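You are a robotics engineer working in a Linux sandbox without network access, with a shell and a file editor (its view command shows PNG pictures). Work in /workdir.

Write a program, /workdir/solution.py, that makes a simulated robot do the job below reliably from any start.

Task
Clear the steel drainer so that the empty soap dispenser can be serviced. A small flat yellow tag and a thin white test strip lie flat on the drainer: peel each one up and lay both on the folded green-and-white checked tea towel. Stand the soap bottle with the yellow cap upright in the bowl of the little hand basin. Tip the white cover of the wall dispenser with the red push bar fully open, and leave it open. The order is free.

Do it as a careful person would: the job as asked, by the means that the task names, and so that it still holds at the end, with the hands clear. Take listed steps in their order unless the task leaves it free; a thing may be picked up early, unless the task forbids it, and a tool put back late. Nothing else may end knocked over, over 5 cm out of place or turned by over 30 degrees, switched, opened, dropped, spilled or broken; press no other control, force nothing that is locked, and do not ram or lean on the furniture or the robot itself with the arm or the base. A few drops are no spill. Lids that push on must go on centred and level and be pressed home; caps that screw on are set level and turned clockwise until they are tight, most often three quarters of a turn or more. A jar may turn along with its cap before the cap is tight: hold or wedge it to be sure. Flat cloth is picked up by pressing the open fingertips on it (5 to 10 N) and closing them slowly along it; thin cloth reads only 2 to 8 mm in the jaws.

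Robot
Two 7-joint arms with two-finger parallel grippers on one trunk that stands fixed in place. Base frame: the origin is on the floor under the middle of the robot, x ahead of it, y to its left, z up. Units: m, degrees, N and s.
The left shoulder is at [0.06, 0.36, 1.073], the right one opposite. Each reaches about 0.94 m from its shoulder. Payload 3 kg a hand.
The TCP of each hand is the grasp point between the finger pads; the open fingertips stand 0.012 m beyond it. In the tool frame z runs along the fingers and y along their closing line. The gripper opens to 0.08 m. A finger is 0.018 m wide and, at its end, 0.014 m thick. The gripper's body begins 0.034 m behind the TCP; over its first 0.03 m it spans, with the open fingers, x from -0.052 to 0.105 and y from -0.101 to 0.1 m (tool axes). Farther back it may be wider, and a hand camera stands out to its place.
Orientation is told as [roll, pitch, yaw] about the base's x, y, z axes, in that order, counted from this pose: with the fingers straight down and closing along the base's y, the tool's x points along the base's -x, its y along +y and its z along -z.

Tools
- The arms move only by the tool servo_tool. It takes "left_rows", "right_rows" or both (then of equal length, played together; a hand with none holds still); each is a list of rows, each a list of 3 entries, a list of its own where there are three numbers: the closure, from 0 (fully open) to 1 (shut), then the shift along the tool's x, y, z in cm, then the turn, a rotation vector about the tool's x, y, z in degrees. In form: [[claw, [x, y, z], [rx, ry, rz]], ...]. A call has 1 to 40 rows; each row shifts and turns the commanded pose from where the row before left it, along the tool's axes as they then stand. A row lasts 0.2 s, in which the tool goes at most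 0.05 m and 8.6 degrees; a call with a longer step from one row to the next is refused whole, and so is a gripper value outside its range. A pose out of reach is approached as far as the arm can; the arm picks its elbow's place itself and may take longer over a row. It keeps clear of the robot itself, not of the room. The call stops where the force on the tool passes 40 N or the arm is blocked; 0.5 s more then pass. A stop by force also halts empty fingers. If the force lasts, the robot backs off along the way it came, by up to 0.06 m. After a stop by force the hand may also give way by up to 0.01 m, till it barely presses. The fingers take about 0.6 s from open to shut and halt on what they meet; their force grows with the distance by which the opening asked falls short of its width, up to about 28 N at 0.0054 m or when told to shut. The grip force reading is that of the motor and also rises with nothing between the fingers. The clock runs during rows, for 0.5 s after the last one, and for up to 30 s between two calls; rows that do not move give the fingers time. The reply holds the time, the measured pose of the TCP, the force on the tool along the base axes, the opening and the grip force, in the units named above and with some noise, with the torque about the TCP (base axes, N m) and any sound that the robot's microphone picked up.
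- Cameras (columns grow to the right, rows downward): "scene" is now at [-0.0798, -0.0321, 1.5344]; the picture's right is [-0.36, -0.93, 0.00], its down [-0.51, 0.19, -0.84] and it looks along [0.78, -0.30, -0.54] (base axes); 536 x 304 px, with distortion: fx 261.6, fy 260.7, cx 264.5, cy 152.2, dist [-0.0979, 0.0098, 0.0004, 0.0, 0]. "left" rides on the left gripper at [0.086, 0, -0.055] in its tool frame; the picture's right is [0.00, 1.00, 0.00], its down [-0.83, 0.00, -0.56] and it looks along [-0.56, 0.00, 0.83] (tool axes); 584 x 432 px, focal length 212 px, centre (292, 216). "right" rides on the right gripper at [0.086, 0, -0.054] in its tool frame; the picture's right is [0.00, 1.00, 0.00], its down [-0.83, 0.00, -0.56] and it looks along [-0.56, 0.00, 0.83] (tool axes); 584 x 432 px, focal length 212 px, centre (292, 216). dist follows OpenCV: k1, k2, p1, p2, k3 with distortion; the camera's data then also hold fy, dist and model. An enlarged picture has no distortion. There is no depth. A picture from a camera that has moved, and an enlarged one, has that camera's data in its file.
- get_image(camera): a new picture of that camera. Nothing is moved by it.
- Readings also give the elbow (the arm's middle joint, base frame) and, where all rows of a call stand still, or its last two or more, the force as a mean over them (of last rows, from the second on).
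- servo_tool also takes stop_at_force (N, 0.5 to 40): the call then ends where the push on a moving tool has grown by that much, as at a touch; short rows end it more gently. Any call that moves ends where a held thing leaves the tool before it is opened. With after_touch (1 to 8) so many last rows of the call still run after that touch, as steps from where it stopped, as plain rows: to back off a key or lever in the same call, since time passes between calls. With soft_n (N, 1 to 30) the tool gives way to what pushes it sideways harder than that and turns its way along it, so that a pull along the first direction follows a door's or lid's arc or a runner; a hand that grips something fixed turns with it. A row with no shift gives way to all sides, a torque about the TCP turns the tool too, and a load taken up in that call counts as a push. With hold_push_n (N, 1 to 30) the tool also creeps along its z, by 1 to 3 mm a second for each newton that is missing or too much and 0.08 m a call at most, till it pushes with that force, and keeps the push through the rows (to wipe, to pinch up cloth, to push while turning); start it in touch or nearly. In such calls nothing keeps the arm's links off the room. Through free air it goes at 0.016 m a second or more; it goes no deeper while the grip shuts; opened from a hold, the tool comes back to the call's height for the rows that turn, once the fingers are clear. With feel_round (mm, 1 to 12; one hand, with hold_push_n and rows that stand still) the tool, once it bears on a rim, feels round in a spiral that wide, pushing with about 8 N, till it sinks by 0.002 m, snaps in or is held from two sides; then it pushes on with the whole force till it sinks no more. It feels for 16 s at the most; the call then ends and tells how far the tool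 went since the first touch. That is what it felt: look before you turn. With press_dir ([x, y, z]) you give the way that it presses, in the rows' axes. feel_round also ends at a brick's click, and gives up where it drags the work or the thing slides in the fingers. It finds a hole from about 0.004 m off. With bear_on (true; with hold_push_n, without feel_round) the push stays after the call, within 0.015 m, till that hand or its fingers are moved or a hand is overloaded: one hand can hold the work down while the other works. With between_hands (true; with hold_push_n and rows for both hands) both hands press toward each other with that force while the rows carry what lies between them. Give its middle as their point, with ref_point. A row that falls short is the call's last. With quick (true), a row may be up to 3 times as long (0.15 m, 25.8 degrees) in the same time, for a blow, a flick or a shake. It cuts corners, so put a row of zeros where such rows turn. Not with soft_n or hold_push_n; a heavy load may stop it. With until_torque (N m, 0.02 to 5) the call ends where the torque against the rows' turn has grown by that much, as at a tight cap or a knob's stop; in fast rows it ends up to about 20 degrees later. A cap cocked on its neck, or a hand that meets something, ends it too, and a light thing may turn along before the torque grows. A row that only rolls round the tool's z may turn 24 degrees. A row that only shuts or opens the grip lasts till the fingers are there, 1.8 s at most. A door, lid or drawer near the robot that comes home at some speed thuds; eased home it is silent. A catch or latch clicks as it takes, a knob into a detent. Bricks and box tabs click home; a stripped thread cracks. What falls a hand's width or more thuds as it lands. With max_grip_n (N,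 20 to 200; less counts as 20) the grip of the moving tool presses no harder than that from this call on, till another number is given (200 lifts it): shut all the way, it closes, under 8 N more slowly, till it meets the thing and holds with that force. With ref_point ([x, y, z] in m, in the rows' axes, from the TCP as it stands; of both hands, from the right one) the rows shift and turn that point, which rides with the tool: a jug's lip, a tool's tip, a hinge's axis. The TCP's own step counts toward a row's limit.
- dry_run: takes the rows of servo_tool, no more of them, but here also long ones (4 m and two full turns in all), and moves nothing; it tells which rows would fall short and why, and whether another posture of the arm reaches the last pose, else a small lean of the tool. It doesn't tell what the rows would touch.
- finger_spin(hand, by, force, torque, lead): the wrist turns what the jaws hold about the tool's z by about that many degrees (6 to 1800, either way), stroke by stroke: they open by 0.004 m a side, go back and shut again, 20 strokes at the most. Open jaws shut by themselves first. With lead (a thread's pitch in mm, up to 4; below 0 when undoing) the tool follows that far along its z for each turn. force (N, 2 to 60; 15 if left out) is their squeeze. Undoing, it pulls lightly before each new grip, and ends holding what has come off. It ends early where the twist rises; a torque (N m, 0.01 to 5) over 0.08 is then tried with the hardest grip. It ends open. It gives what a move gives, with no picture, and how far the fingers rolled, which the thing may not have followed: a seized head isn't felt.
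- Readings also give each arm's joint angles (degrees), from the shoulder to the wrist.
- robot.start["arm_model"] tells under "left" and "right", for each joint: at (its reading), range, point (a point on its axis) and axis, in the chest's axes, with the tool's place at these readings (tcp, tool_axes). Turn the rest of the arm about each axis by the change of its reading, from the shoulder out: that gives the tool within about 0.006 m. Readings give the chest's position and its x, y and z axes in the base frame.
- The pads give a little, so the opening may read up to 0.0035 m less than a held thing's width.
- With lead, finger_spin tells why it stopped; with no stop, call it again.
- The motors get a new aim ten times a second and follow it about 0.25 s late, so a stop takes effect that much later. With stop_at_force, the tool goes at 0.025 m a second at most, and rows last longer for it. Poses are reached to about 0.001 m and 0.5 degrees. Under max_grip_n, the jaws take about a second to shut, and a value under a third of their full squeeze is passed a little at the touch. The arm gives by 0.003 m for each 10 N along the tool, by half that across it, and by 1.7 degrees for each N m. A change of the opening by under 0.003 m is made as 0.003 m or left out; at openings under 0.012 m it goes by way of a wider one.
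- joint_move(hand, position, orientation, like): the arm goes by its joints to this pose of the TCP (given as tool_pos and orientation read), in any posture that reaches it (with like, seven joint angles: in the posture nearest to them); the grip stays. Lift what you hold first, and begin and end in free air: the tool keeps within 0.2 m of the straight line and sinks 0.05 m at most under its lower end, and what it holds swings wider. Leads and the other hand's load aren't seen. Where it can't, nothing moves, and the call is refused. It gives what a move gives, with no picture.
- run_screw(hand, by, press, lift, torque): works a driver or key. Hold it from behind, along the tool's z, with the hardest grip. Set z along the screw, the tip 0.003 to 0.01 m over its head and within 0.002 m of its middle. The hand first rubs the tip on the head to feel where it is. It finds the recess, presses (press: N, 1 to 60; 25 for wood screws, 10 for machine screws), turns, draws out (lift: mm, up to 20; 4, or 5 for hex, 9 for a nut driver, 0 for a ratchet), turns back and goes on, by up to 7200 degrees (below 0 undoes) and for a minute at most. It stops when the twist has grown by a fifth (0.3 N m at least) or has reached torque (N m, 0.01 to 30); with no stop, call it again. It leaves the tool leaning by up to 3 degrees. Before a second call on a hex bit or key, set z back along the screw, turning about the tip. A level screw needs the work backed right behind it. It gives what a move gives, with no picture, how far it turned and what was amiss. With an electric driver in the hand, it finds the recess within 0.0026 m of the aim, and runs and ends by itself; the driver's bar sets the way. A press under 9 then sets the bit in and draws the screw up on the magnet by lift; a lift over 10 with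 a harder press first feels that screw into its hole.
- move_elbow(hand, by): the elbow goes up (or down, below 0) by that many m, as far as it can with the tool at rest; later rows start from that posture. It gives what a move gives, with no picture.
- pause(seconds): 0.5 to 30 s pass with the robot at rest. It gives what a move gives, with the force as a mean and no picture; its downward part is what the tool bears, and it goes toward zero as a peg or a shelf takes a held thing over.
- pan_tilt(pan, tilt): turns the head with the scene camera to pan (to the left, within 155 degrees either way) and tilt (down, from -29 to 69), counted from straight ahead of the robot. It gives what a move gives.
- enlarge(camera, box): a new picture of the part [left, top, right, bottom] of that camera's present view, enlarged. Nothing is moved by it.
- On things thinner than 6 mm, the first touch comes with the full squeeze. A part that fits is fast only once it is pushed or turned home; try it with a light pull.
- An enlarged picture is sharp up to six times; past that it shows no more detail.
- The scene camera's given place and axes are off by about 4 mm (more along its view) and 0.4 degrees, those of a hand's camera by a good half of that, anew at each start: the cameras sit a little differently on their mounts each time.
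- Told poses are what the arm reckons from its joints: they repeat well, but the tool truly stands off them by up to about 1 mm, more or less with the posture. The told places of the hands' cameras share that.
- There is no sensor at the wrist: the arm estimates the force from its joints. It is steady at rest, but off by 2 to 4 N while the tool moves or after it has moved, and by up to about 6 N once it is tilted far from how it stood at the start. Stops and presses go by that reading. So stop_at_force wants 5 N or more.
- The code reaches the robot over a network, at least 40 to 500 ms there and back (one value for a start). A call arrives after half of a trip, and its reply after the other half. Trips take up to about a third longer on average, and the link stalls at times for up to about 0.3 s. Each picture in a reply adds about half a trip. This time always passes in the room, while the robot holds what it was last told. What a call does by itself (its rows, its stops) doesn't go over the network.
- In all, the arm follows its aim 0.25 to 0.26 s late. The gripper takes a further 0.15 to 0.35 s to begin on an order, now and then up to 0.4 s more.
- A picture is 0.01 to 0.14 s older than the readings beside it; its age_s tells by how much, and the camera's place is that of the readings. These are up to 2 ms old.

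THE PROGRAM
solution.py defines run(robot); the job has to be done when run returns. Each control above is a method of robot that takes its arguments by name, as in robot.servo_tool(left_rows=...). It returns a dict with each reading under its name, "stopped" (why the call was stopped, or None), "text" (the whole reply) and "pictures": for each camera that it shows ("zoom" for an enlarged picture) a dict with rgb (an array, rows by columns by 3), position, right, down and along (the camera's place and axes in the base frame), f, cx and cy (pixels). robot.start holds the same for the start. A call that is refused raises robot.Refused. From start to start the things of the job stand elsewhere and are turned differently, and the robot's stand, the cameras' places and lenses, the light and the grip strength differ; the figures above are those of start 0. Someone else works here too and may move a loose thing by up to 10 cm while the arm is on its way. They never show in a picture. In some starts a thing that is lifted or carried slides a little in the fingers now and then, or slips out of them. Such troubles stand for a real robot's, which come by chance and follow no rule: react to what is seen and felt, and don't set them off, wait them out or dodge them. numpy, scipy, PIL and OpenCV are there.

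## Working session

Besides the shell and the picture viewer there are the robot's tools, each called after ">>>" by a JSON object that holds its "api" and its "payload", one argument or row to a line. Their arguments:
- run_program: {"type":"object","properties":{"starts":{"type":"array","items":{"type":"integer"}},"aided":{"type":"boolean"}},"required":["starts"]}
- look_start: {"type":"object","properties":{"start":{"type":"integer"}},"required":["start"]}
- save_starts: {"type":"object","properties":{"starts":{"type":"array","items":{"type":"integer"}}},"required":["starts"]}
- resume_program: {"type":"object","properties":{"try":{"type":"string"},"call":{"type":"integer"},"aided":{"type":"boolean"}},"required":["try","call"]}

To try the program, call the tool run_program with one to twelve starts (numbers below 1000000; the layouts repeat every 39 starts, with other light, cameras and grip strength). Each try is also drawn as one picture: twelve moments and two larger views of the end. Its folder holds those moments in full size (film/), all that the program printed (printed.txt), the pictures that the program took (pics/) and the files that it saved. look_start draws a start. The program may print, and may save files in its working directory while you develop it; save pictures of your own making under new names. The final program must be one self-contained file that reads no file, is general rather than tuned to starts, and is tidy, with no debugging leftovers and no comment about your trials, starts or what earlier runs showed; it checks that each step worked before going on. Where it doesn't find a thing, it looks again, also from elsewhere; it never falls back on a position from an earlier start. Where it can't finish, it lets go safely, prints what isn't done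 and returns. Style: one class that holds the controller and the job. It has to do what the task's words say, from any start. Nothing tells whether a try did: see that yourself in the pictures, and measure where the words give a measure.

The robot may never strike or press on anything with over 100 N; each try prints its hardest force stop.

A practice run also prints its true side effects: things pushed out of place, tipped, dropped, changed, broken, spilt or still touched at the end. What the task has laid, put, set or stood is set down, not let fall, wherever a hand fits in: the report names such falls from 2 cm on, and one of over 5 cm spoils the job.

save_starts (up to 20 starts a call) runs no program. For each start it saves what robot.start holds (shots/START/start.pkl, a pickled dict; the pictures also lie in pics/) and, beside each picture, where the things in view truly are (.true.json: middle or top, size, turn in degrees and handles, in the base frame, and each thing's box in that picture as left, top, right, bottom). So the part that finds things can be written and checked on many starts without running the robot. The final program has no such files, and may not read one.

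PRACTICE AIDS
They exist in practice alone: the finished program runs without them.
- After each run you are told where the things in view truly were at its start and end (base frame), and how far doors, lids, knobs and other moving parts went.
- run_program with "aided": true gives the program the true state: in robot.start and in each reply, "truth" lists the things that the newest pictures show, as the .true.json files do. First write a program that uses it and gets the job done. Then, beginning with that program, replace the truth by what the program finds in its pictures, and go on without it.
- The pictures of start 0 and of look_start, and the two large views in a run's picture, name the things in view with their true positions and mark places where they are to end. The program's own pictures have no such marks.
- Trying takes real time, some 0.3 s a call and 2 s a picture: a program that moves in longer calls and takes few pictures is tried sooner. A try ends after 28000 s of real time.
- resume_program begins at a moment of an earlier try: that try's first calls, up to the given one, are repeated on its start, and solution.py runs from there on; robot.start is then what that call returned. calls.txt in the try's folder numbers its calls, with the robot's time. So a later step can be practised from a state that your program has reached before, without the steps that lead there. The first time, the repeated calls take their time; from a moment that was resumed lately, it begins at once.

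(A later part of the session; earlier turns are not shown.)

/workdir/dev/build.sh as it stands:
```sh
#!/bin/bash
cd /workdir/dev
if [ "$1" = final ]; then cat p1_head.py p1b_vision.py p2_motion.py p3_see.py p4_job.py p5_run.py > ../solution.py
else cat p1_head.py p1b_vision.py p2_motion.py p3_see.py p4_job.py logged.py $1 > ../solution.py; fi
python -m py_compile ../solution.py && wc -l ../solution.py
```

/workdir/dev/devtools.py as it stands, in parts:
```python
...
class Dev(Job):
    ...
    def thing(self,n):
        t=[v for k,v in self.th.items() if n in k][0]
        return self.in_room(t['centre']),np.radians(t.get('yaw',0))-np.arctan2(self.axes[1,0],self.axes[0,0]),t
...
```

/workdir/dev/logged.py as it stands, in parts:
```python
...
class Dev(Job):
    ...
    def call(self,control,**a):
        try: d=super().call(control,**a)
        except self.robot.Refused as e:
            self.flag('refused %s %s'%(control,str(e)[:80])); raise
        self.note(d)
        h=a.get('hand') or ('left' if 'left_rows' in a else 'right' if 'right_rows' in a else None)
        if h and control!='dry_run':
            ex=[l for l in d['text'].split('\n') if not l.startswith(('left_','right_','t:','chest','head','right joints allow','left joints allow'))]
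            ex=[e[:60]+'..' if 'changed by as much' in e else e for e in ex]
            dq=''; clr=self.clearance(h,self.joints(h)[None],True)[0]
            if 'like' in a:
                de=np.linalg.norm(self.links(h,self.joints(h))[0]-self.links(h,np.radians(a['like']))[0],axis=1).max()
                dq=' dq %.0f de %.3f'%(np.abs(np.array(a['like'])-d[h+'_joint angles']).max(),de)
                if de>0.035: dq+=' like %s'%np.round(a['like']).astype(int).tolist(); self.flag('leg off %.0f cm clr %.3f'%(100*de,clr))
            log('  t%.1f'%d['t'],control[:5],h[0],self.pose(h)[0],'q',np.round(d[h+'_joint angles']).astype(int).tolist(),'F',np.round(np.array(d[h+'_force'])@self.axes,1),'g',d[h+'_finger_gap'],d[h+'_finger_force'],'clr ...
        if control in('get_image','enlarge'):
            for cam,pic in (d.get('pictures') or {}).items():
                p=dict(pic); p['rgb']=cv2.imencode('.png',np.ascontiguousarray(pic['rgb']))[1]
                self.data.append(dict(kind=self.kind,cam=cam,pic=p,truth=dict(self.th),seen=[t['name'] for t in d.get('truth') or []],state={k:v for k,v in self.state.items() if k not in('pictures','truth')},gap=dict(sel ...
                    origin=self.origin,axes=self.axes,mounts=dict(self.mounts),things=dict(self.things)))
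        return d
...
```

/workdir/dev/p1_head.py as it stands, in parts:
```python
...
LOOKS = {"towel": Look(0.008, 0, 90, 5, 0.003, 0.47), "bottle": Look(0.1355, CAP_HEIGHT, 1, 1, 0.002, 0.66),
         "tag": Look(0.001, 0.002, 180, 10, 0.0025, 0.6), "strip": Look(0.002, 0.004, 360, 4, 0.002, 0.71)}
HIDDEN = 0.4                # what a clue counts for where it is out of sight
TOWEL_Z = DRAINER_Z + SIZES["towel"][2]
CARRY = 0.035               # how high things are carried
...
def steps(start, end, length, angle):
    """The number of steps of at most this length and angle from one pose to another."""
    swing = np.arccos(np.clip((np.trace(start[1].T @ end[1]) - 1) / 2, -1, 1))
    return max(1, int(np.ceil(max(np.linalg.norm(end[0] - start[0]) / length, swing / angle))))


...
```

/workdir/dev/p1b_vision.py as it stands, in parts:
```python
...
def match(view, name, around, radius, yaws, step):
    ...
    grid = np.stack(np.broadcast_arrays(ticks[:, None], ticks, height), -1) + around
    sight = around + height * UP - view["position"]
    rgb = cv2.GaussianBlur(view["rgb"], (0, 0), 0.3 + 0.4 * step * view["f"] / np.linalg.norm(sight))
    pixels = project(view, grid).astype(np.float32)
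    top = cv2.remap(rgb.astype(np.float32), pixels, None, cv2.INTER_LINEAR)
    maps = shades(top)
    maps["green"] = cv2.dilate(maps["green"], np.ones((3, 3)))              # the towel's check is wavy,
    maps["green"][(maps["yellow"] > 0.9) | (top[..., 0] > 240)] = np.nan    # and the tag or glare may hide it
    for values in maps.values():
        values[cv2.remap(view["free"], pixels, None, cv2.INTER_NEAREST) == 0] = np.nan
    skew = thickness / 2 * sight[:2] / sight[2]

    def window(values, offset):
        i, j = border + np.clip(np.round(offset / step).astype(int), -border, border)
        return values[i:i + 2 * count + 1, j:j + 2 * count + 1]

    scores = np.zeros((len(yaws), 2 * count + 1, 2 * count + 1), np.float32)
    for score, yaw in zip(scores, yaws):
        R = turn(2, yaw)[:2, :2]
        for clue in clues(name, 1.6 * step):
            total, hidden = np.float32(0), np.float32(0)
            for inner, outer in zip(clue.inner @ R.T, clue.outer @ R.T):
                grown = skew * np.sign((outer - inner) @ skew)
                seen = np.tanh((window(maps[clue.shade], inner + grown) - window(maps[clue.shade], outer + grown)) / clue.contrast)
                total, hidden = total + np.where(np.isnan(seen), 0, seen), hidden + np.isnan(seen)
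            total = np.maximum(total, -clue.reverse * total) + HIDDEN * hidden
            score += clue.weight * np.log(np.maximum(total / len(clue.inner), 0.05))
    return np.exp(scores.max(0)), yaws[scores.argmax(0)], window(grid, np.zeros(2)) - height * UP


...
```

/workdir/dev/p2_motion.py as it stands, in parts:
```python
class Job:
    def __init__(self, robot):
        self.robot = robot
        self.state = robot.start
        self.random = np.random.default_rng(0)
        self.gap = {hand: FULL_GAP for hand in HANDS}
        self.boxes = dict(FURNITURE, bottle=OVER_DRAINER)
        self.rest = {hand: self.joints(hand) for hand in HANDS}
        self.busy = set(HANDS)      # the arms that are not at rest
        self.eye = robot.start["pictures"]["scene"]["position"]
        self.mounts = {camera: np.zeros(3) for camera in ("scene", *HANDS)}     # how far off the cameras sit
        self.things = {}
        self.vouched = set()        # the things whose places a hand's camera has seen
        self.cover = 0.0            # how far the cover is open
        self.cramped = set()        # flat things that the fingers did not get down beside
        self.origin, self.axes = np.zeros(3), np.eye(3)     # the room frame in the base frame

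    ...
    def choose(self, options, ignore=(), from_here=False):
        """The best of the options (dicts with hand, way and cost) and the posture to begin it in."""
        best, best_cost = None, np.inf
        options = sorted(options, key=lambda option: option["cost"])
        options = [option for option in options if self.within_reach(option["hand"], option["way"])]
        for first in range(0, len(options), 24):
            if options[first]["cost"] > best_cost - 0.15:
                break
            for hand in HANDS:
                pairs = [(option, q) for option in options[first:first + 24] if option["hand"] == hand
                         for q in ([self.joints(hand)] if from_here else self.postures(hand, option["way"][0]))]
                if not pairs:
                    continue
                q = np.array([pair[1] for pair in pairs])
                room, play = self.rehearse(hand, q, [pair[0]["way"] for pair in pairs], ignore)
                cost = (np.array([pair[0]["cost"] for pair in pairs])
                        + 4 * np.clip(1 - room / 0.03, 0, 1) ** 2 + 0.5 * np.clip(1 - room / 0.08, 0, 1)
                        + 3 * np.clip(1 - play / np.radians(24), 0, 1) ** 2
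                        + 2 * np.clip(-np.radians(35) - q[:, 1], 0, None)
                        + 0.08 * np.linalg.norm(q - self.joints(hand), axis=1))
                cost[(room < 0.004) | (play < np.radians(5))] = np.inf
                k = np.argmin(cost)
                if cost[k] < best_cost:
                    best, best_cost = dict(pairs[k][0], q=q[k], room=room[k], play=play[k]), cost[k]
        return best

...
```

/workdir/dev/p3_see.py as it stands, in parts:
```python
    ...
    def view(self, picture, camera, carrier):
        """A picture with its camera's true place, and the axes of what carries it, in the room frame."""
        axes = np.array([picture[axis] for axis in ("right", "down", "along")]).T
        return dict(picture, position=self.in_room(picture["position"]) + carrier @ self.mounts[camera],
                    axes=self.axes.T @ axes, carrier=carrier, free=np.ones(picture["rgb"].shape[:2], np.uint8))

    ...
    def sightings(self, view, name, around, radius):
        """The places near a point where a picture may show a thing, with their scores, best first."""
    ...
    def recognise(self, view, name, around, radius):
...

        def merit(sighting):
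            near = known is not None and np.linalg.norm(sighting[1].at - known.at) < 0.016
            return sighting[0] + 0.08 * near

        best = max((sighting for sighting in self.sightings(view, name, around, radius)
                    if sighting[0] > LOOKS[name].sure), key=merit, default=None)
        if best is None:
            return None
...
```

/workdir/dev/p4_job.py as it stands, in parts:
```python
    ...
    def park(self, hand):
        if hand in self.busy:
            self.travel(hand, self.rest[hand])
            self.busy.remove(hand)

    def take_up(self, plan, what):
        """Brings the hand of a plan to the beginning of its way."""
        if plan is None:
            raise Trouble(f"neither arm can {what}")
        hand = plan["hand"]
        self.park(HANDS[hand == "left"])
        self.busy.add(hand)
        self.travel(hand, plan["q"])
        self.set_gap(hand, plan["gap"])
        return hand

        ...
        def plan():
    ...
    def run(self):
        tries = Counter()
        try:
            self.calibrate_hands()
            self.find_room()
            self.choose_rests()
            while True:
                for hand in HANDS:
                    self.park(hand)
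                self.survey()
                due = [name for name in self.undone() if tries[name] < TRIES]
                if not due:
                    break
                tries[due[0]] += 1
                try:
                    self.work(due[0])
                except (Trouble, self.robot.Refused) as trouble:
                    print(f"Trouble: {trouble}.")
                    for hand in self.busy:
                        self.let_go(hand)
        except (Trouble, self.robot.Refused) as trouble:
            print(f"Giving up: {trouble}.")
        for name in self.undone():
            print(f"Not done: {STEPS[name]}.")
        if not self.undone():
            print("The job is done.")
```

View /workdir/view/a.png

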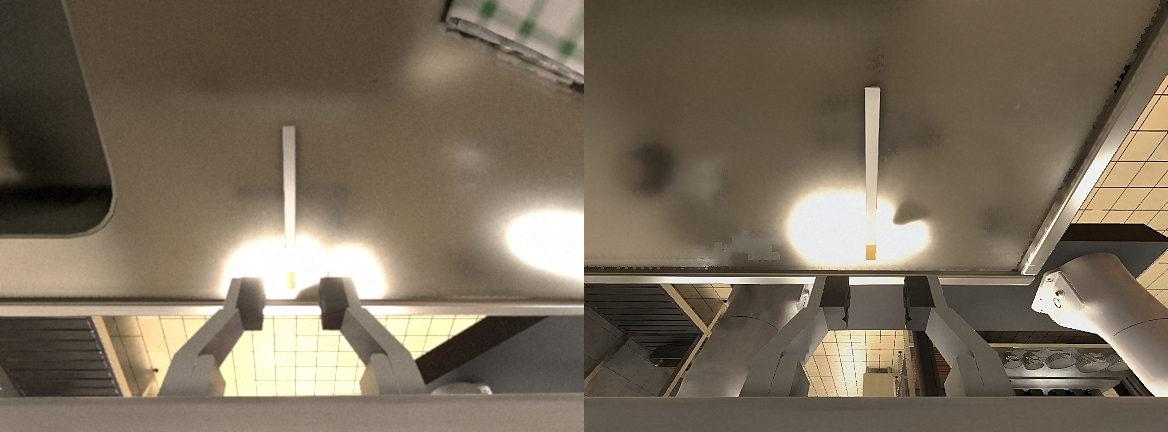

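```bash
cd /workdir/dev; cat > sub.py <<'EOF'
def sub(path,pairs):
    s=open(path).read()
    for a,b in pairs:
        assert s.count(a)==1,(path,a,s.count(a))
        s=s.replace(a,b)
    open(path,'w').write(s)
EOF
python - <<'EOF'
from sub import sub
sub('p1b_vision.py',[
('''    for values in maps.values():
        values[cv2.remap(view["free"], pixels, None, cv2.INTER_NEAREST) == 0] = np.nan
''','''    for values in maps.values():
        values[cv2.remap(view["free"], pixels, None, cv2.INTER_NEAREST) == 0] = np.nan
    ground = dict(maps, white=np.where(top[..., 2] > GLARE, np.nan, maps["white"]))
'''),
('''window(maps[clue.shade], outer + grown))''','''window(ground[clue.shade], outer + grown))'''),
])
sub('p1_head.py',[('''TOWEL_Z = ''','''GLARE = 205                 # nothing white stands out from steel that is as bright as this
TOWEL_Z = ''')])
sub('p3_see.py',[
('''        def merit(sighting):
            near = known is not None and np.linalg.norm(sighting[1].at - known.at) < 0.016
            return sighting[0] + 0.08 * near

        best = max((sighting for sighting in self.sightings(view, name, around, radius)
                    if sighting[0] > LOOKS[name].sure), key=merit, default=None)
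''','''        def expected(thing):
            return known is not None and np.linalg.norm(thing.at - known.at) < 0.016

        best = max(((score, thing) for score, thing in self.sightings(view, name, around, radius)
                    if score > max(LOOKS[name].sure - 0.15 * expected(thing), HIDDEN + 0.05)),
                   key=lambda sighting: sighting[0] + 0.08 * expected(sighting[1]), default=None)
'''),
])
sub('p2_motion.py',[
('''        self.origin, self.axes = np.zeros(3)''','''        self.begun, self.spoilt = None, []      # the pose from which the last step began; those of failed ones
        self.origin, self.axes = np.zeros(3)'''),
('''        options = sorted(options, key=lambda option: option["cost"])
''','''        for option, pose in product(options, self.spoilt):
            option["cost"] += steps(option["way"][0], pose, 0.06, 0.2) == 1
        options = sorted(options, key=lambda option: option["cost"])
'''),
])
sub('p4_job.py',[
('''        hand = plan["hand"]
        self.park(''','''        hand, self.begun = plan["hand"], plan["way"][0]
        self.park('''),
('''                    for hand in self.busy:
''','''                    self.spoilt += [self.begun] if self.begun else []
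                    for hand in self.busy:
'''),
])
sub('logged.py',[("things=dict(self.things)","things={k:tuple(v) for k,v in self.things.items()}")])
EOF
./build.sh
```

```text
1334 ../solution.py
```

>>> {"api": "run_program", "payload": {
  "starts": [0,7,2,3,4,6,10,12,13,15,18,20],
  "aided": true
}}

```text
start 0: the program ran to its end; ended at 213 s after 158 calls; force stops 0; side effects: none; picture: runs/026_start0/film.png
truly, at the start (base frame, m): plastic code tag middle [0.655, 0.122, 0.913], turned -78.0 degrees; folded tea towel middle [0.759, -0.03, 0.92], turned -62.0 degrees; sanitiser test stick middle [0.767, 0.256, 0.914], turned 136.0 degrees; hand soap refill middle [0.849, -0.209, 0.984], turned -58.0 degrees; hand basin top [0.552, -0.534, 0.78], turned -135.0 degrees; hand soap dispenser cover middle [0.686, -0.556, 1.306], turned to 0.0 degrees (shut 0.0, open 85.0)
truly, at the end (base frame, m): plastic code tag middle [0.715, -0.029, 0.93], turned -78.0 degrees; folded tea towel middle [0.759, -0.03, 0.92], turned -62.0 degrees; sanitiser test stick middle [0.788, -0.014, 0.931], turned 131.0 degrees; hand soap refill middle [0.527, -0.556, 0.852], turned -93.0 degrees; hand soap dispenser cover middle [0.659, -0.529, 1.448], turned to 85.0 degrees (shut 0.0, open 85.0); hand soap push bar middle [0.568, -0.438, 1.475], slid to -0.0 (shut 0.0, open 0.012)
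truly, parts that move: hand soap dispenser cover turns from 0 (shut) to 85 (open) degrees: 0 at the start, 0 to 85 on the way, 85 at the end; hand soap push bar slides from 0 (shut) to 12 (open) mm: -0 at the start, -0 to -0 on the way, -0 at the end; hand sanitiser push bar slides from 0 (shut) to 12 (open) mm: -0 at the start, -0 to -0 on the way, -0 at the end; hand sanitiser dispenser cover turns from 0 (shut) to 85 (open) degrees: 0 at the start, 0 to 0 on the way, 0 at the end
The job is done.
room err [ 2.8 -8.1] yaw -0.07 -> [-1.2  0.7] yaw -0.07 | []

start 7: the program ran to its end; ended at 272 s after 163 calls; force stops 0; side effects: none; picture: runs/026_start7/film.png
truly, at the start (base frame, m): plastic code tag middle [0.604, 0.078, 0.913], turned 51.0 degrees; folded tea towel middle [0.748, 0.235, 0.92], turned -62.0 degrees; sanitiser test stick middle [0.366, 0.135, 0.914], turned 179.0 degrees; hand soap refill middle [0.516, 0.27, 0.984], turned 149.0 degrees; hand basin top [0.768, -0.287, 0.78], turned -90.0 degrees; hand soap dispenser cover middle [0.879, -0.208, 1.306], turned to 0.0 degrees (shut 0.0, open 85.0)
truly, at the end (base frame, m): plastic code tag middle [0.711, 0.253, 0.93], turned 40.0 degrees; folded tea towel middle [0.748, 0.235, 0.92], turned -62.0 degrees; sanitiser test stick middle [0.753, 0.212, 0.931], turned -122.0 degrees; hand soap refill middle [0.763, -0.318, 0.852], turned 114.0 degrees; hand soap dispenser cover middle [0.84, -0.208, 1.448], turned to 85.0 degrees (shut 0.0, open 85.0); hand soap push bar middle [0.712, -0.208, 1.475], slid to -0.0 (shut 0.0, open 0.012)
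truly, parts that move: hand soap dispenser cover turns from 0 (shut) to 85 (open) degrees: 0 at the start, 0 to 85 on the way, 85 at the end; right door of the right wall cupboard slides from 0 (shut) to 380 (open) mm: 0 at the start, 0 to 0 on the way, 0 at the end; hand sanitiser push bar slides from 0 (shut) to 12 (open) mm: -0 at the start, -0 to -0 on the way, -0 at the end; hand sanitiser dispenser cover turns from 0 (shut) to 85 (open) degrees: 0 at the start, 0 to 0 on the way, 0 at the end; hand soap push bar slides from 0 (shut) to 12 (open) mm: -0 at the start, -0 to -0 on the way, -0 at the end
The job is done.
room err [-0.9 -3.9] yaw -0.06 -> [-0.3  0. ] yaw -0.06 | []

start 2: the program ran to its end; ended at 344 s after 204 calls; force stops 1, the hardest at 40 N; side effects: none; picture: runs/026_start2/film.png
truly, at the start (base frame, m): plastic code tag middle [0.146, 0.683, 0.913], turned -124.0 degrees; folded tea towel middle [0.265, 1.067, 0.92], turned -92.0 degrees; sanitiser test stick middle [0.124, 0.783, 0.914], turned -136.0 degrees; hand soap refill middle [0.276, 0.754, 0.984], turned 32.0 degrees; hand basin top [0.675, 0.623, 0.78], turned -45.0 degrees; hand soap dispenser cover middle [0.698, 0.757, 1.306], turned to 0.0 degrees (shut 0.0, open 85.0); right door of the right wall cupboard middle [0.121, 0.902, 1.834], slid to 0.0 (shut 0.0, open 0.38)
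truly, at the end (base frame, m): plastic code tag middle [0.276, 1.037, 0.93], turned -168.0 degrees; folded tea towel middle [0.265, 1.067, 0.92], turned -92.0 degrees; sanitiser test stick middle [0.258, 1.092, 0.931], turned -152.0 degrees; hand soap refill middle [0.685, 0.629, 0.852], turned -3.0 degrees; hand soap dispenser cover middle [0.67, 0.73, 1.448], turned to 85.0 degrees (shut 0.0, open 85.0)
truly, parts that move: hand soap dispenser cover turns from 0 (shut) to 85 (open) degrees: 0 at the start, 0 to 85 on the way, 85 at the end; right door of the right wall cupboard slides from 0 (shut) to 380 (open) mm: 0 at the start, 0 to 0 on the way, 0 at the end; hand soap push bar slides from 0 (shut) to 12 (open) mm: -0 at the start, -0 to -0 on the way, -0 at the end; hand sanitiser push bar slides from 0 (shut) to 12 (open) mm: -0 at the start, -0 to -0 on the way, -0 at the end; hand sanitiser dispenser cover turns from 0 (shut) to 85 (open) degrees: 0 at the start, 0 to 0 on the way, 0 at the end
Trouble: the hand does not see the red bar.
The job is done.
room err [12.1 22.7] yaw 0.49 -> [0.2 2.1] yaw 0.49 | ['false towel 0.87 #7', 'false bottle 0.96 #8', 'false tag 0.96 #9', 'false strip 0.86 #10', 'false towel 0.83 #17', 'false bottle 0.97 #18', 'false tag 0.96 #19', 'false strip 0.94 #20', 'false towel 0.70 #26', 'false bottle 0.97 #27', 'false tag 0.82 #28', 'false strip 0.84 #29', 'false towel 0.58 #35', 'false bottle 0.97 #36', 'false tag 0.83 #37', 'false strip 0.93 #38', 'refused joint_move it found no way there; nothing moved', 'false towel 0.58 #40', 'false bottle 0.97 #41', 'false tag 0.83 #42', 'false strip 0.92 #43', 'refused joint_move it found no way there; nothing moved', 'false towel 0.56 #46', 'false bottle 0.97 #47', 'false tag 0.82 #48',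 'false strip 0.93 #49']

start 3: the program ran to its end; ended at 222 s after 158 calls; force stops 0; side effects: none; picture: runs/026_start3/film.png
truly, at the start (base frame, m): plastic code tag middle [0.672, -0.284, 0.913], turned -133.0 degrees; folded tea towel middle [0.851, 0.052, 0.92], turned -86.0 degrees; sanitiser test stick middle [0.701, -0.007, 0.914], turned -51.0 degrees; hand soap refill middle [0.753, -0.218, 0.984], turned -106.0 degrees; hand basin top [0.482, -0.675, 0.78], turned -135.0 degrees; hand soap dispenser cover middle [0.616, -0.698, 1.306], turned to 0.0 degrees (shut 0.0, open 85.0)
truly, at the end (base frame, m): plastic code tag middle [0.824, 0.02, 0.93], turned 2.0 degrees; folded tea towel middle [0.851, 0.052, 0.92], turned -87.0 degrees; sanitiser test stick middle [0.841, 0.08, 0.931], turned -28.0 degrees; hand soap refill middle [0.472, -0.683, 0.852], turned -140.0 degrees; hand basin top [0.482, -0.675, 0.78], turned -135.0 degrees; hand soap dispenser cover middle [0.588, -0.67, 1.448], turned to 85.0 degrees (shut 0.0, open 85.0); hand soap push bar middle [0.498, -0.58, 1.475], slid to -0.0 (shut 0.0, open 0.012)
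truly, parts that move: hand soap dispenser cover turns from 0 (shut) to 85 (open) degrees: 0 at the start, 0 to 85 on the way, 85 at the end; hand sanitiser push bar slides from 0 (shut) to 12 (open) mm: -0 at the start, -0 to -0 on the way, -0 at the end; hand soap push bar slides from 0 (shut) to 12 (open) mm: -0 at the start, -0 to -0 on the way, -0 at the end; hand sanitiser dispenser cover turns from 0 (shut) to 85 (open) degrees: 0 at the start, 0 to 0 on the way, 0 at the end
The job is done.
room err [-0.2 14.7] yaw 0.27 -> [-0.4  1.4] yaw 0.27 | ['leg off 9 cm clr 0.080', 'refused joint_move it found no way there; nothing moved']

start 4: the program ran to its end; ended at 280 s after 170 calls; force stops 1, the hardest at 40 N; side effects: none; picture: runs/026_start4/film.png
truly, at the start (base frame, m): plastic code tag middle [0.554, 0.11, 0.913], turned 29.0 degrees; folded tea towel middle [0.851, -0.212, 0.92], turned -102.0 degrees; sanitiser test stick middle [0.509, -0.082, 0.914], turned 32.0 degrees; hand soap refill middle [0.656, -0.249, 0.984], turned -18.0 degrees; hand basin top [0.482, -0.604, 0.78], turned -135.0 degrees; hand soap dispenser cover middle [0.616, -0.627, 1.306], turned to 0.0 degrees (shut 0.0, open 85.0)
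truly, at the end (base frame, m): plastic code tag middle [0.8, -0.217, 0.93], turned 76.0 degrees; folded tea towel middle [0.851, -0.212, 0.92], turned -102.0 degrees; sanitiser test stick middle [0.865, -0.219, 0.931], turned 46.0 degrees; hand soap refill middle [0.455, -0.629, 0.852], turned -53.0 degrees; hand soap dispenser cover middle [0.588, -0.6, 1.448], turned to 85.0 degrees (shut 0.0, open 85.0); hand soap push bar middle [0.498, -0.509, 1.475], slid to -0.0 (shut 0.0, open 0.012)
truly, parts that move: hand soap dispenser cover turns from 0 (shut) to 85 (open) degrees: 0 at the start, 0 to 85 on the way, 85 at the end; hand soap push bar slides from 0 (shut) to 12 (open) mm: -0 at the start, -0 to -0 on the way, -0 at the end; hand sanitiser push bar slides from 0 (shut) to 12 (open) mm: -0 at the start, -0 to -0 on the way, -0 at the end; hand sanitiser dispenser cover turns from 0 (shut) to 85 (open) degrees: 0 at the start, 0 to 0 on the way, 0 at the end; valve plunger slides from 0 (shut) to 5 (open) mm: -0 at the start, -0 to -0 on the way, -0 at the end; right door of the right wall cupboard slides from 0 (shut) to 380 (open) mm: 0 at the start, 0 to 0 on the way, 0 at the end
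The job is done.
room err [  3.3 -10.3] yaw -0.43 -> [-1.1  1. ] yaw -0.43 | ['refused joint_move it found no way there; nothing moved', 'refused joint_move it found no way there; nothing moved']

start 6: the program ran to its end; ended at 248 s after 158 calls; force stops 0; side effects: none; picture: runs/026_start6/film.png
truly, at the start (base frame, m): plastic code tag middle [0.788, -0.054, 0.913], turned 90.0 degrees; folded tea towel middle [0.881, 0.327, 0.92], turned 86.0 degrees; sanitiser test stick middle [0.626, 0.18, 0.914], turned 42.0 degrees; hand soap refill middle [0.683, 0.034, 0.984], turned 34.0 degrees; hand basin top [0.623, -0.463, 0.78], turned -135.0 degrees; hand soap dispenser cover middle [0.757, -0.485, 1.306], turned to 0.0 degrees (shut 0.0, open 85.0)
truly, at the end (base frame, m): plastic code tag middle [0.859, 0.31, 0.93], turned 100.0 degrees; folded tea towel middle [0.881, 0.327, 0.92], turned 86.0 degrees; sanitiser test stick middle [0.892, 0.371, 0.931], turned 11.0 degrees; hand soap refill middle [0.605, -0.478, 0.852], turned -1.0 degrees; hand soap dispenser cover middle [0.73, -0.458, 1.448], turned to 85.0 degrees (shut 0.0, open 85.0); hand soap push bar middle [0.639, -0.367, 1.474], slid to -0.0 (shut 0.0, open 0.012)
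truly, parts that move: hand soap dispenser cover turns from 0 (shut) to 85 (open) degrees: 0 at the start, 0 to 85 on the way, 85 at the end; hand sanitiser dispenser cover turns from 0 (shut) to 85 (open) degrees: 0 at the start, 0 to 0 on the way, 0 at the end; hand soap push bar slides from 0 (shut) to 12 (open) mm: -0 at the start, -0 to -0 on the way, -0 at the end; hand sanitiser push bar slides from 0 (shut) to 12 (open) mm: -0 at the start, -0 to -0 on the way, -0 at the end
The job is done.
room err [1.2 1. ] yaw 0.04 -> [1.2 0.2] yaw 0.04 | []

start 10: the program ran to its end; ended at 289 s after 188 calls; force stops 0; side effects: none; picture: runs/026_start10/film.png
truly, at the start (base frame, m): plastic code tag middle [0.321, -0.002, 0.913], turned -65.0 degrees; folded tea towel middle [0.514, 0.377, 0.92], turned 124.0 degrees; sanitiser test stick middle [0.402, 0.056, 0.914], turned -108.0 degrees; hand soap refill middle [0.649, 0.022, 0.984], turned -7.0 degrees; hand basin top [0.768, -0.387, 0.78], turned -90.0 degrees; hand soap dispenser cover middle [0.879, -0.308, 1.306], turned to 0.0 degrees (shut 0.0, open 85.0)
truly, at the end (base frame, m): plastic code tag middle [0.501, 0.353, 0.93], turned -44.0 degrees; folded tea towel middle [0.514, 0.377, 0.92], turned 124.0 degrees; sanitiser test stick middle [0.537, 0.397, 0.931], turned -29.0 degrees; hand soap refill middle [0.766, -0.419, 0.852], turned -42.0 degrees; hand soap dispenser cover middle [0.84, -0.308, 1.448], turned to 85.0 degrees (shut 0.0, open 85.0); hand soap push bar middle [0.712, -0.308, 1.475], slid to -0.0 (shut 0.0, open 0.012)
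truly, parts that move: hand soap dispenser cover turns from 0 (shut) to 85 (open) degrees: 0 at the start, 0 to 85 on the way, 85 at the end; hand soap push bar slides from 0 (shut) to 12 (open) mm: -0 at the start, -0 to -0 on the way, -0 at the end; hand sanitiser push bar slides from 0 (shut) to 12 (open) mm: -0 at the start, -0 to -0 on the way, -0 at the end; hand sanitiser dispenser cover turns from 0 (shut) to 85 (open) degrees: 0 at the start, 0 to 0 on the way, 0 at the end
Trouble: the tag is not in the fingers.
The job is done.
room err [ 0.4 -4.3] yaw 0.23 -> [0.2 1.5] yaw 0.23 | []

start 12: the program ran to its end; ended at 222 s after 158 calls; force stops 0; side effects: none; picture: runs/026_start12/film.png
truly, at the start (base frame, m): plastic code tag middle [0.66, 0.079, 0.913], turned -9.0 degrees; folded tea towel middle [0.514, 0.538, 0.92], turned -33.0 degrees; sanitiser test stick middle [0.447, 0.277, 0.914], turned 109.0 degrees; hand soap refill middle [0.592, 0.203, 0.984], turned 29.0 degrees; hand soap dispenser cover middle [0.929, -0.158, 1.306], turned to 0.0 degrees (shut 0.0, open 85.0)
truly, at the end (base frame, m): plastic code tag middle [0.509, 0.497, 0.93], turned -18.0 degrees; folded tea towel middle [0.514, 0.538, 0.92], turned -33.0 degrees; sanitiser test stick middle [0.522, 0.554, 0.931], turned 177.0 degrees; hand soap refill middle [0.82, -0.262, 0.852], turned -6.0 degrees; hand soap dispenser cover middle [0.89, -0.158, 1.448], turned to 85.0 degrees (shut 0.0, open 85.0); hand soap push bar middle [0.762, -0.158, 1.474], slid to -0.0 (shut 0.0, open 0.012)
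truly, parts that move: hand soap dispenser cover turns from 0 (shut) to 85 (open) degrees: 0 at the start, 0 to 85 on the way, 85 at the end; hand sanitiser push bar slides from 0 (shut) to 12 (open) mm: -0 at the start, -0 to -0 on the way, -0 at the end; hand sanitiser dispenser cover turns from 0 (shut) to 85 (open) degrees: 0 at the start, 0 to 0 on the way, 0 at the end; hand soap push bar slides from 0 (shut) to 12 (open) mm: -0 at the start, -0 to -0 on the way, -0 at the end; right door of the right wall cupboard slides from 0 (shut) to 380 (open) mm: 0 at the start, 0 to 0 on the way, 0 at the end; towel dispenser cover turns from 0 (shut) to 54 (open) degrees: 0 at the start, 0 to 0 on the way, 0 at the end
The job is done.
room err [3.7 1. ] yaw 0.09 -> [ 0.8 -1.2] yaw 0.09 | []

start 13: the program ran to its end; ended at 253 s after 152 calls; force stops 0; side effects: none; picture: runs/026_start13/film.png
truly, at the start (base frame, m): plastic code tag middle [0.359, 0.038, 0.913], turned 55.0 degrees; folded tea towel middle [0.672, 0.322, 0.92], turned -2.0 degrees; sanitiser test stick middle [0.346, 0.31, 0.914], turned 179.0 degrees; hand soap refill middle [0.607, 0.134, 0.984], turned 35.0 degrees; hand soap dispenser cover middle [0.879, -0.208, 1.306], turned to 0.0 degrees (shut 0.0, open 85.0)
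truly, at the end (base frame, m): plastic code tag middle [0.702, 0.293, 0.93], turned 71.0 degrees; folded tea towel middle [0.672, 0.322, 0.92], turned -2.0 degrees; sanitiser test stick middle [0.648, 0.317, 0.931], turned -122.0 degrees; hand soap refill middle [0.768, -0.318, 0.852], turned 0.0 degrees; hand soap dispenser cover middle [0.84, -0.208, 1.448], turned to 85.0 degrees (shut 0.0, open 85.0); hand soap push bar middle [0.712, -0.208, 1.475], slid to -0.0 (shut 0.0, open 0.012)
truly, parts that move: hand soap dispenser cover turns from 0 (shut) to 85 (open) degrees: 0 at the start, 0 to 85 on the way, 85 at the end; right door of the right wall cupboard slides from 0 (shut) to 380 (open) mm: 0 at the start, 0 to 0 on the way, 0 at the end; hand sanitiser push bar slides from 0 (shut) to 12 (open) mm: -0 at the start, -0 to -0 on the way, -0 at the end; hand sanitiser dispenser cover turns from 0 (shut) to 85 (open) degrees: 0 at the start, 0 to 0 on the way, 0 at the end; hand soap push bar slides from 0 (shut) to 12 (open) mm: -0 at the start, -0 to -0 on the way, -0 at the end; sink tap spout turns from 0 (shut) to 88 (open) degrees: 0 at the start, 0 to 0 on the way, 0 at the end; sink tap lever turns from 0 (shut) to 30 (open) degrees: -0 at the start, -0 to -0 on the way, -0 at the end
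The job is done.
room err [ 2.2 -6.2] yaw -0.26 -> [ 0.5 -0.8] yaw -0.26 | []

start 15: the program ran to its end; ended at 247 s after 162 calls; force stops 0; side effects: none; picture: runs/026_start15/film.png
truly, at the start (base frame, m): plastic code tag middle [0.409, -0.245, 0.913], turned -57.0 degrees; folded tea towel middle [0.817, -0.12, 0.92], turned 167.0 degrees; sanitiser test stick middle [0.359, -0.144, 0.914], turned 90.0 degrees; hand soap refill middle [0.494, -0.033, 0.984], turned 78.0 degrees; hand basin top [0.411, -0.675, 0.78], turned -135.0 degrees; hand soap dispenser cover middle [0.545, -0.698, 1.306], turned to 0.0 degrees (shut 0.0, open 85.0)
truly, at the end (base frame, m): plastic code tag middle [0.783, -0.124, 0.93], turned -89.0 degrees; folded tea towel middle [0.817, -0.12, 0.92], turned 167.0 degrees; sanitiser test stick middle [0.835, -0.078, 0.931], turned 164.0 degrees; hand soap refill middle [0.389, -0.688, 0.852], turned 38.0 degrees; hand basin top [0.411, -0.675, 0.78], turned -135.0 degrees; hand soap dispenser cover middle [0.518, -0.67, 1.448], turned to 85.0 degrees (shut 0.0, open 85.0); hand soap push bar middle [0.427, -0.58, 1.474], slid to -0.0 (shut 0.0, open 0.012)
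truly, parts that move: hand soap dispenser cover turns from 0 (shut) to 85 (open) degrees: 0 at the start, 0 to 85 on the way, 85 at the end; hand sanitiser push bar slides from 0 (shut) to 12 (open) mm: -0 at the start, -0 to -0 on the way, -0 at the end; hand soap push bar slides from 0 (shut) to 12 (open) mm: -0 at the start, -0 to -0 on the way, -0 at the end; hand sanitiser dispenser cover turns from 0 (shut) to 85 (open) degrees: 0 at the start, 0 to 0 on the way, 0 at the end; valve plunger slides from 0 (shut) to 5 (open) mm: -0 at the start, -0 to -0 on the way, -0 at the end
The job is done.
room err [-4.5  0.5] yaw 0.44 -> [ 0.6 -1.3] yaw 0.44 | []

start 18: the program ran to its end; ended at 247 s after 169 calls; force stops 0; side effects: none; picture: runs/026_start18/film.png
truly, at the start (base frame, m): plastic code tag middle [0.452, 0.53, 0.913], turned -2.0 degrees; folded tea towel middle [0.621, 0.807, 0.92], turned 173.0 degrees; sanitiser test stick middle [0.303, 0.531, 0.914], turned -56.0 degrees; hand soap refill middle [0.68, 0.424, 0.984], turned 72.0 degrees; hand basin top [0.718, 0.063, 0.78], turned -90.0 degrees; hand soap dispenser cover middle [0.829, 0.142, 1.306], turned to 0.0 degrees (shut 0.0, open 85.0); upper linen drawer middle [0.573, -0.54, 1.074], slid to 0.0 (shut 0.0, open 0.336); hand sanitiser push bar middle [0.791, -0.036, 1.18], slid to -0.0 (shut 0.0, open 0.012); hand sanitiser dispenser cover middle [0.829, -0.036, 1.306], turned to 0.0 degrees (shut 0.0, open 85.0)
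truly, at the end (base frame, m): plastic code tag middle [0.641, 0.782, 0.93], turned 5.0 degrees; folded tea towel middle [0.621, 0.807, 0.92], turned 173.0 degrees; sanitiser test stick middle [0.626, 0.836, 0.931], turned -161.0 degrees; hand soap refill middle [0.716, 0.026, 0.852], turned 38.0 degrees; hand soap dispenser cover middle [0.79, 0.142, 1.448], turned to 85.0 degrees (shut 0.0, open 85.0); upper linen drawer middle [0.573, -0.54, 1.074], slid to 0.0 (shut 0.0, open 0.336)
truly, parts that move: hand soap dispenser cover turns from 0 (shut) to 85 (open) degrees: 0 at the start, 0 to 85 on the way, 85 at the end; upper linen drawer slides from 0 (shut) to 336 (open) mm: 0 at the start, 0 to 0 on the way, 0 at the end; hand sanitiser push bar slides from 0 (shut) to 12 (open) mm: -0 at the start, -0 to -0 on the way, -0 at the end; hand sanitiser dispenser cover turns from 0 (shut) to 85 (open) degrees: 0 at the start, 0 to 0 on the way, 0 at the end; hand soap push bar slides from 0 (shut) to 12 (open) mm: -0 at the start, -0 to -0 on the way, -0 at the end
The job is done.
room err [ 2.4 -9.6] yaw 0.02 -> [ 0.4 -0.3] yaw 0.02 | []

start 20: the program ran to its end; ended at 250 s after 158 calls; force stops 0; side effects: none; picture: runs/026_start20/film.png
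truly, at the start (base frame, m): plastic code tag middle [0.379, 0.035, 0.913], turned -30.0 degrees; folded tea towel middle [0.775, 0.351, 0.92], turned 12.0 degrees; sanitiser test stick middle [0.369, 0.313, 0.914], turned -110.0 degrees; hand soap refill middle [0.586, 0.202, 0.984], turned 23.0 degrees; hand basin top [0.768, -0.287, 0.78], turned -90.0 degrees; hand soap dispenser cover middle [0.879, -0.208, 1.306], turned to 0.0 degrees (shut 0.0, open 85.0); right door of the right wall cupboard middle [0.574, 0.303, 1.834], slid to 0.0 (shut 0.0, open 0.38)
truly, at the end (base frame, m): plastic code tag middle [0.792, 0.38, 0.93], turned -4.0 degrees; folded tea towel middle [0.775, 0.351, 0.92], turned 12.0 degrees; sanitiser test stick middle [0.758, 0.326, 0.931], turned -36.0 degrees; hand soap refill middle [0.769, -0.312, 0.852], turned -16.0 degrees; hand soap dispenser cover middle [0.84, -0.208, 1.448], turned to 85.0 degrees (shut 0.0, open 85.0); hand soap push bar middle [0.712, -0.208, 1.475], slid to -0.0 (shut 0.0, open 0.012)
truly, parts that move: hand soap dispenser cover turns from 0 (shut) to 85 (open) degrees: 0 at the start, 0 to 85 on the way, 85 at the end; right door of the right wall cupboard slides from 0 (shut) to 380 (open) mm: 0 at the start, 0 to 0 on the way, 0 at the end; hand sanitiser push bar slides from 0 (shut) to 12 (open) mm: -0 at the start, -0 to -0 on the way, -0 at the end; hand sanitiser dispenser cover turns from 0 (shut) to 85 (open) degrees: 0 at the start, 0 to 0 on the way, 0 at the end; hand soap push bar slides from 0 (shut) to 12 (open) mm: -0 at the start, -0 to -0 on the way, -0 at the end; sink tap spout turns from 0 (shut) to 88 (open) degrees: 0 at the start, 0 to 0 on the way, 0 at the end; sink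 tap lever turns from 0 (shut) to 30 (open) degrees: -0 at the start, -0 to -0 on the way, -0 at the end
Trouble: the tag is not in the fingers.
The job is done.
room err [2.3 0.5] yaw -0.15 -> [-0.1  0.1] yaw -0.15 | []
```

```bash
cd /workdir/runs; grep -h ROOM 026*/log.txt | cut -c1-100; for s in 2 4; do echo == $s; grep -B3 -A3 -E "stopped in row.*(pass|40|block)" 026_start$s/log.txt | cut -c1-330; done; for s in 2 3 4; do echo == $s; grep -B2 -A3 -E "FLAG (refused|leg)" 026_start$s/log.txt | cut -c1-230; done
```

```text
ROOM room err [ 2.8 -8.1] yaw -0.07 {'scene': array([ 2.6, -8. ,  7.2]), 'left': array([ 0.2, -0.3, 
ROOM room err [ 0.4 -4.3] yaw 0.23 {'scene': array([ 6.8, -8.3, -4.5]), 'left': array([ 2.1, -0.7,  
ROOM room err [3.7 1. ] yaw 0.09 {'scene': array([-2.8, -2.7,  4.1]), 'left': array([-0.4,  2.4, -2.
ROOM room err [ 2.2 -6.2] yaw -0.26 {'scene': array([ 1.5, -2.3, -4.8]), 'left': array([ 0.5,  1.7, 
ROOM room err [-4.5  0.5] yaw 0.44 {'scene': array([  0.5, -10.5,  -4.5]), 'left': array([-2.1,  1.7
ROOM room err [ 2.4 -9.6] yaw 0.02 {'scene': array([  3.4, -14.3,   3. ]), 'left': array([ 3.5,  2.1
ROOM room err [12.1 22.7] yaw 0.49 {'scene': array([-0.9, 20. , 11.5]), 'left': array([ 1.8, -0.9, -
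ROOM room err [2.3 0.5] yaw -0.15 {'scene': array([ 6. , -3.4, -1.4]), 'left': array([ 2.3,  0.9, -2
ROOM room err [-0.2 14.7] yaw 0.27 {'scene': array([ 6.5, 13.6, -1.8]), 'left': array([ 1.5,  0.9, -
ROOM room err [  3.3 -10.3] yaw -0.43 {'scene': array([-4.5, -3.5,  3.7]), 'left': array([-1.5,  1.2
ROOM room err [1.2 1. ] yaw 0.04 {'scene': array([-4. , -2.3, -2.5]), 'left': array([-0.1,  0. ,  0.
ROOM room err [-0.9 -3.9] yaw -0.06 {'scene': array([ 4.7, -1.3, -1. ]), 'left': array([-1.6,  0.2, 
== 2
  t187.4 servo l [-0.4532  0.4064  0.9692] q [-98, -12, 17, 148, 5, 44, -41] F [-0.5  0.6  0.5] g 0.0257 0.1 clr 0.089
    see #31 left strip 0.99 [-0.456  0.405  0.912] 179 err [-2  0  0] 1 all [0.99, 0.61, 0.51]
  t189.4 servo l [-0.4554  0.4056  0.9457] q [-98, -9, 17, 150, 4, 39, -40] F [-1.  -0.3 -0.2] g 0.0257 0.1 clr 0.065
  t191.9 servo l [-0.455   0.4048  0.9242] q [-98, -6, 17, 150, 3, 36, -39] F [-0.1 -0.4  1. ] g 0.0257 0.1 clr 0.044 stops so far: 1, the hardest at 40 N stopped in row 9 (left hand): the force on the tool passed its limit at 40 N (the readings are from after the stop); the commanded pose is now the measured one
  t193.6 servo l [-0.4549  0.4049  0.9242] q [-98, -6, 17, 150, 3, 36, -39] F [ 0.3  0.3 -0.4] g 0.0088 40.7 clr 0.044 stops so far: 1, the hardest at 40 N
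  t195.0 servo l [-0.4552  0.4045  0.9588] q [-97, -11, 16, 149, 5, 42, -40] F [-0.3 -0.3 -0.9] g 0.0088 40.8 clr 0.078 stops so far: 1, the hardest at 40 N
  t199.2 servo l [-0.1586  0.5559  0.9592] q [-87, 46, 14, 67, -11, 68, -30] F [ 0.2  0.2 -1.3] g 0.0088 41.8 clr 0.080 stops so far: 1, the hardest at 40 N
== 4
  t179.9 servo r [-0.5255  0.3199  0.9709] q [6, 0, 26, 140, 0, 25, 0] F [ 0.1 -0.3  1.3] g 0.0256 0.1 clr 0.068
    see #28 right strip 0.95 [-0.526  0.32   0.912] 78 err [-2  4  0] 1 all [0.95, 0.7, 0.59]
  t181.9 servo r [-0.5265  0.3194  0.9478] q [6, 3, 25, 141, -3, 22, 1] F [ 0.1 -1.5  0. ] g 0.0256 0.0 clr 0.045
  t184.5 servo r [-0.526   0.32    0.9259] q [7, 6, 24, 141, -6, 18, 3] F [-0.7 -1.1  1.3] g 0.0256 0.0 clr 0.024 stops so far: 1, the hardest at 40 N stopped in row 10 (right hand): the force on the tool passed its limit at 40 N (the readings are from after the stop); the commanded pose is now the measured one
  t186.1 servo r [-0.526   0.32    0.9259] q [7, 6, 24, 141, -6, 18, 3] F [-0.1 -0.6  0.3] g 0.0088 41.5 clr 0.024 stops so far: 1, the hardest at 40 N
  t187.3 servo r [-0.5258  0.3199  0.9604] q [6, 1, 26, 140, -1, 24, -1] F [-0.6 -0.7 -0.1] g 0.0088 42.6 clr 0.059 stops so far: 1, the hardest at 40 N
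  t192.2 servo r [-0.1722  0.4652  0.9609] q [-3, 52, 18, 61, -5, 57, -38] F [-0.1 -0.6  0.1] g 0.0088 41.9 clr 0.058 stops so far: 1, the hardest at 40 N
== 2
  t234.2 joint l [-0.8193  0.1839  1.637 ] q [-110, -54, 10, 73, -30, 120, -31] F [-1.  -0.3 -0.4] g 0.0198 0.1 clr 0.113 dq 2 de 0.007 stops so far: 1, the hardest at 40 N
  t235.8 joint l [-0.7261  0.2676  1.6862] q [-92, -50, 16, 87, -54, 99, -38] F [-1.1 -1.3 -1.3] g 0.0198 0.1 clr 0.077 dq 2 de 0.005 stops so far: 1, the hardest at 40 N
FLAG refused joint_move it found no way there; nothing moved
  t237.6 joint l [-0.6451  0.2689  1.6905] q [-87, -44, 23, 93, -73, 97, -38] F [-1.2 -1.6 -1.7] g 0.0198 0.1 clr 0.096 dq 1 de 0.003 stops so far: 1, the hardest at 40 N
  t239.1 joint l [-0.5509  0.2389  1.6881] q [-83, -39, 30, 100, -91, 94, -38] F [-1.2 -2.7 -1.5] g 0.0198 0.0 clr 0.113 dq 1 de 0.003 stops so far: 1, the hardest at 40 N
  t240.6 joint l [-0.4535  0.1702  1.6654] q [-79, -34, 36, 107, -108, 92, -38] F [-1.6 -2.3 -1.5] g 0.0198 0.0 clr 0.101 dq 1 de 0.003 stops so far: 1, the hardest at 40 N
--
  t279.1 joint l [-0.8059  0.3106  1.6248] q [-89, -48, 5, 82, -44, 114, -21] F [-0.4 -0.5  0.1] g 0.0 31.9 clr 0.046 dq 1 de 0.004 stops so far: 1, the hardest at 40 N
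  t280.9 joint l [-0.6733  0.3693  1.6372] q [-69, -43, 6, 93, -63, 100, -18] F [-0.9 -1.3 -0.6] g 0.0 31.2 clr 0.069 dq 0 de 0.001 stops so far: 1, the hardest at 40 N
FLAG refused joint_move it found no way there; nothing moved
  t282.6 joint l [-0.659   0.5004  1.6253] q [-69, -35, -6, 97, -78, 88, -20] F [-0.8 -3.7  0.6] g 0.0 32.6 clr 0.113 dq 0 de 0.001 stops so far: 1, the hardest at 40 N
  t284.8 joint l [-0.6479  0.6117  1.5872] q [-70, -28, -18, 101, -93, 76, -21] F [ 0.2 -2.6 -1.5] g 0.0 31.5 clr 0.117 dq 0 de 0.001 stops so far: 1, the hardest at 40 N
  t286.9 joint l [-0.6426  0.7055  1.5205] q [-70, -20, -29, 105, -108, 65, -22] F [ 0.  -3.2 -2. ] g 0.0 32.2 clr 0.115 dq 0 de 0.001 stops so far: 1, the hardest at 40 N
== 3
=== WORK cover
  t174.4 joint r [-0.4822 -0.1252  1.5066] q [-19, -41, 5, 90, -26, 122, -29] F [-0.1 -0.2  0.6] g 0.05 0.1 clr 0.104 dq 1 de 0.004
FLAG leg off 9 cm clr 0.080
  t176.2 joint r [-0.3691 -0.1318  1.4828] q [9, -35, -5, 104, -64, 118, -21] F [-0.8  0.7 -0.6] g 0.05 0.1 clr 0.080 dq 35 de 0.094 like [-26, -36, 12, 106, -50, 103, -30]
FLAG refused joint_move it found no way there; nothing moved
  t177.5 joint r [-0.3301 -0.1044  1.4823] q [0, -33, 1, 112, -74, 106, -23] F [ 0.2  0.9 -2.2] g 0.05 0.0 clr 0.056 dq 0 de 0.001
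  t178.5 joint r [-0.2923 -0.0697  1.4644] q [-10, -31, 7, 120, -83, 94, -24] F [ 1.9 -0.8 -0.6] g 0.05 0.1 clr 0.051 dq 1 de 0.003
  t179.6 joint r [-0.2556 -0.0337  1.4221] q [-18, -29, 12, 128, -94, 83, -26] F [-1.2  1.9 -0.3] g 0.05 0.0 clr 0.099 dq 0 de 0.001
== 4
  t222.7 joint r [-0.4663 -0.0248  1.5224] q [8, -29, 6, 78, -23, 128, -28] F [-1.4 -0.4 -1. ] g 0.0196 0.1 clr 0.138 dq 1 de 0.003 stops so far: 1, the hardest at 40 N
  t224.2 joint r [-0.383  -0.0134  1.4842] q [-1, -29, 14, 96, -46, 115, -27] F [-0.1  0.6 -1.6] g 0.0196 0.0 clr 0.087 dq 1 de 0.001 stops so far: 1, the hardest at 40 N
FLAG refused joint_move it found no way there; nothing moved
FLAG refused joint_move it found no way there; nothing moved
  t226.4 joint r [-0.3263 -0.081   1.4508] q [-7, -31, 10, 107, -54, 110, -28] F [-0.8  0.9 -0.9] g 0.0196 0.1 clr 0.052 dq 1 de 0.002 stops so far: 1, the hardest at 40 N
  t227.7 joint r [-0.2894 -0.1568  1.4122] q [-11, -34, 5, 118, -62, 106, -28] F [-1.3  2.  -1.1] g 0.0196 0.0 clr 0.060 dq 1 de 0.002 stops so far: 1, the hardest at 40 N
  t229.0 joint r [-0.2509 -0.1416  1.4034] q [-14, -33, 6, 125, -74, 96, -28] F [-1.3  0.6 -0.3] g 0.0196 0.1 clr 0.083 dq 1 de 0.002 stops so far: 1, the hardest at 40 N
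```

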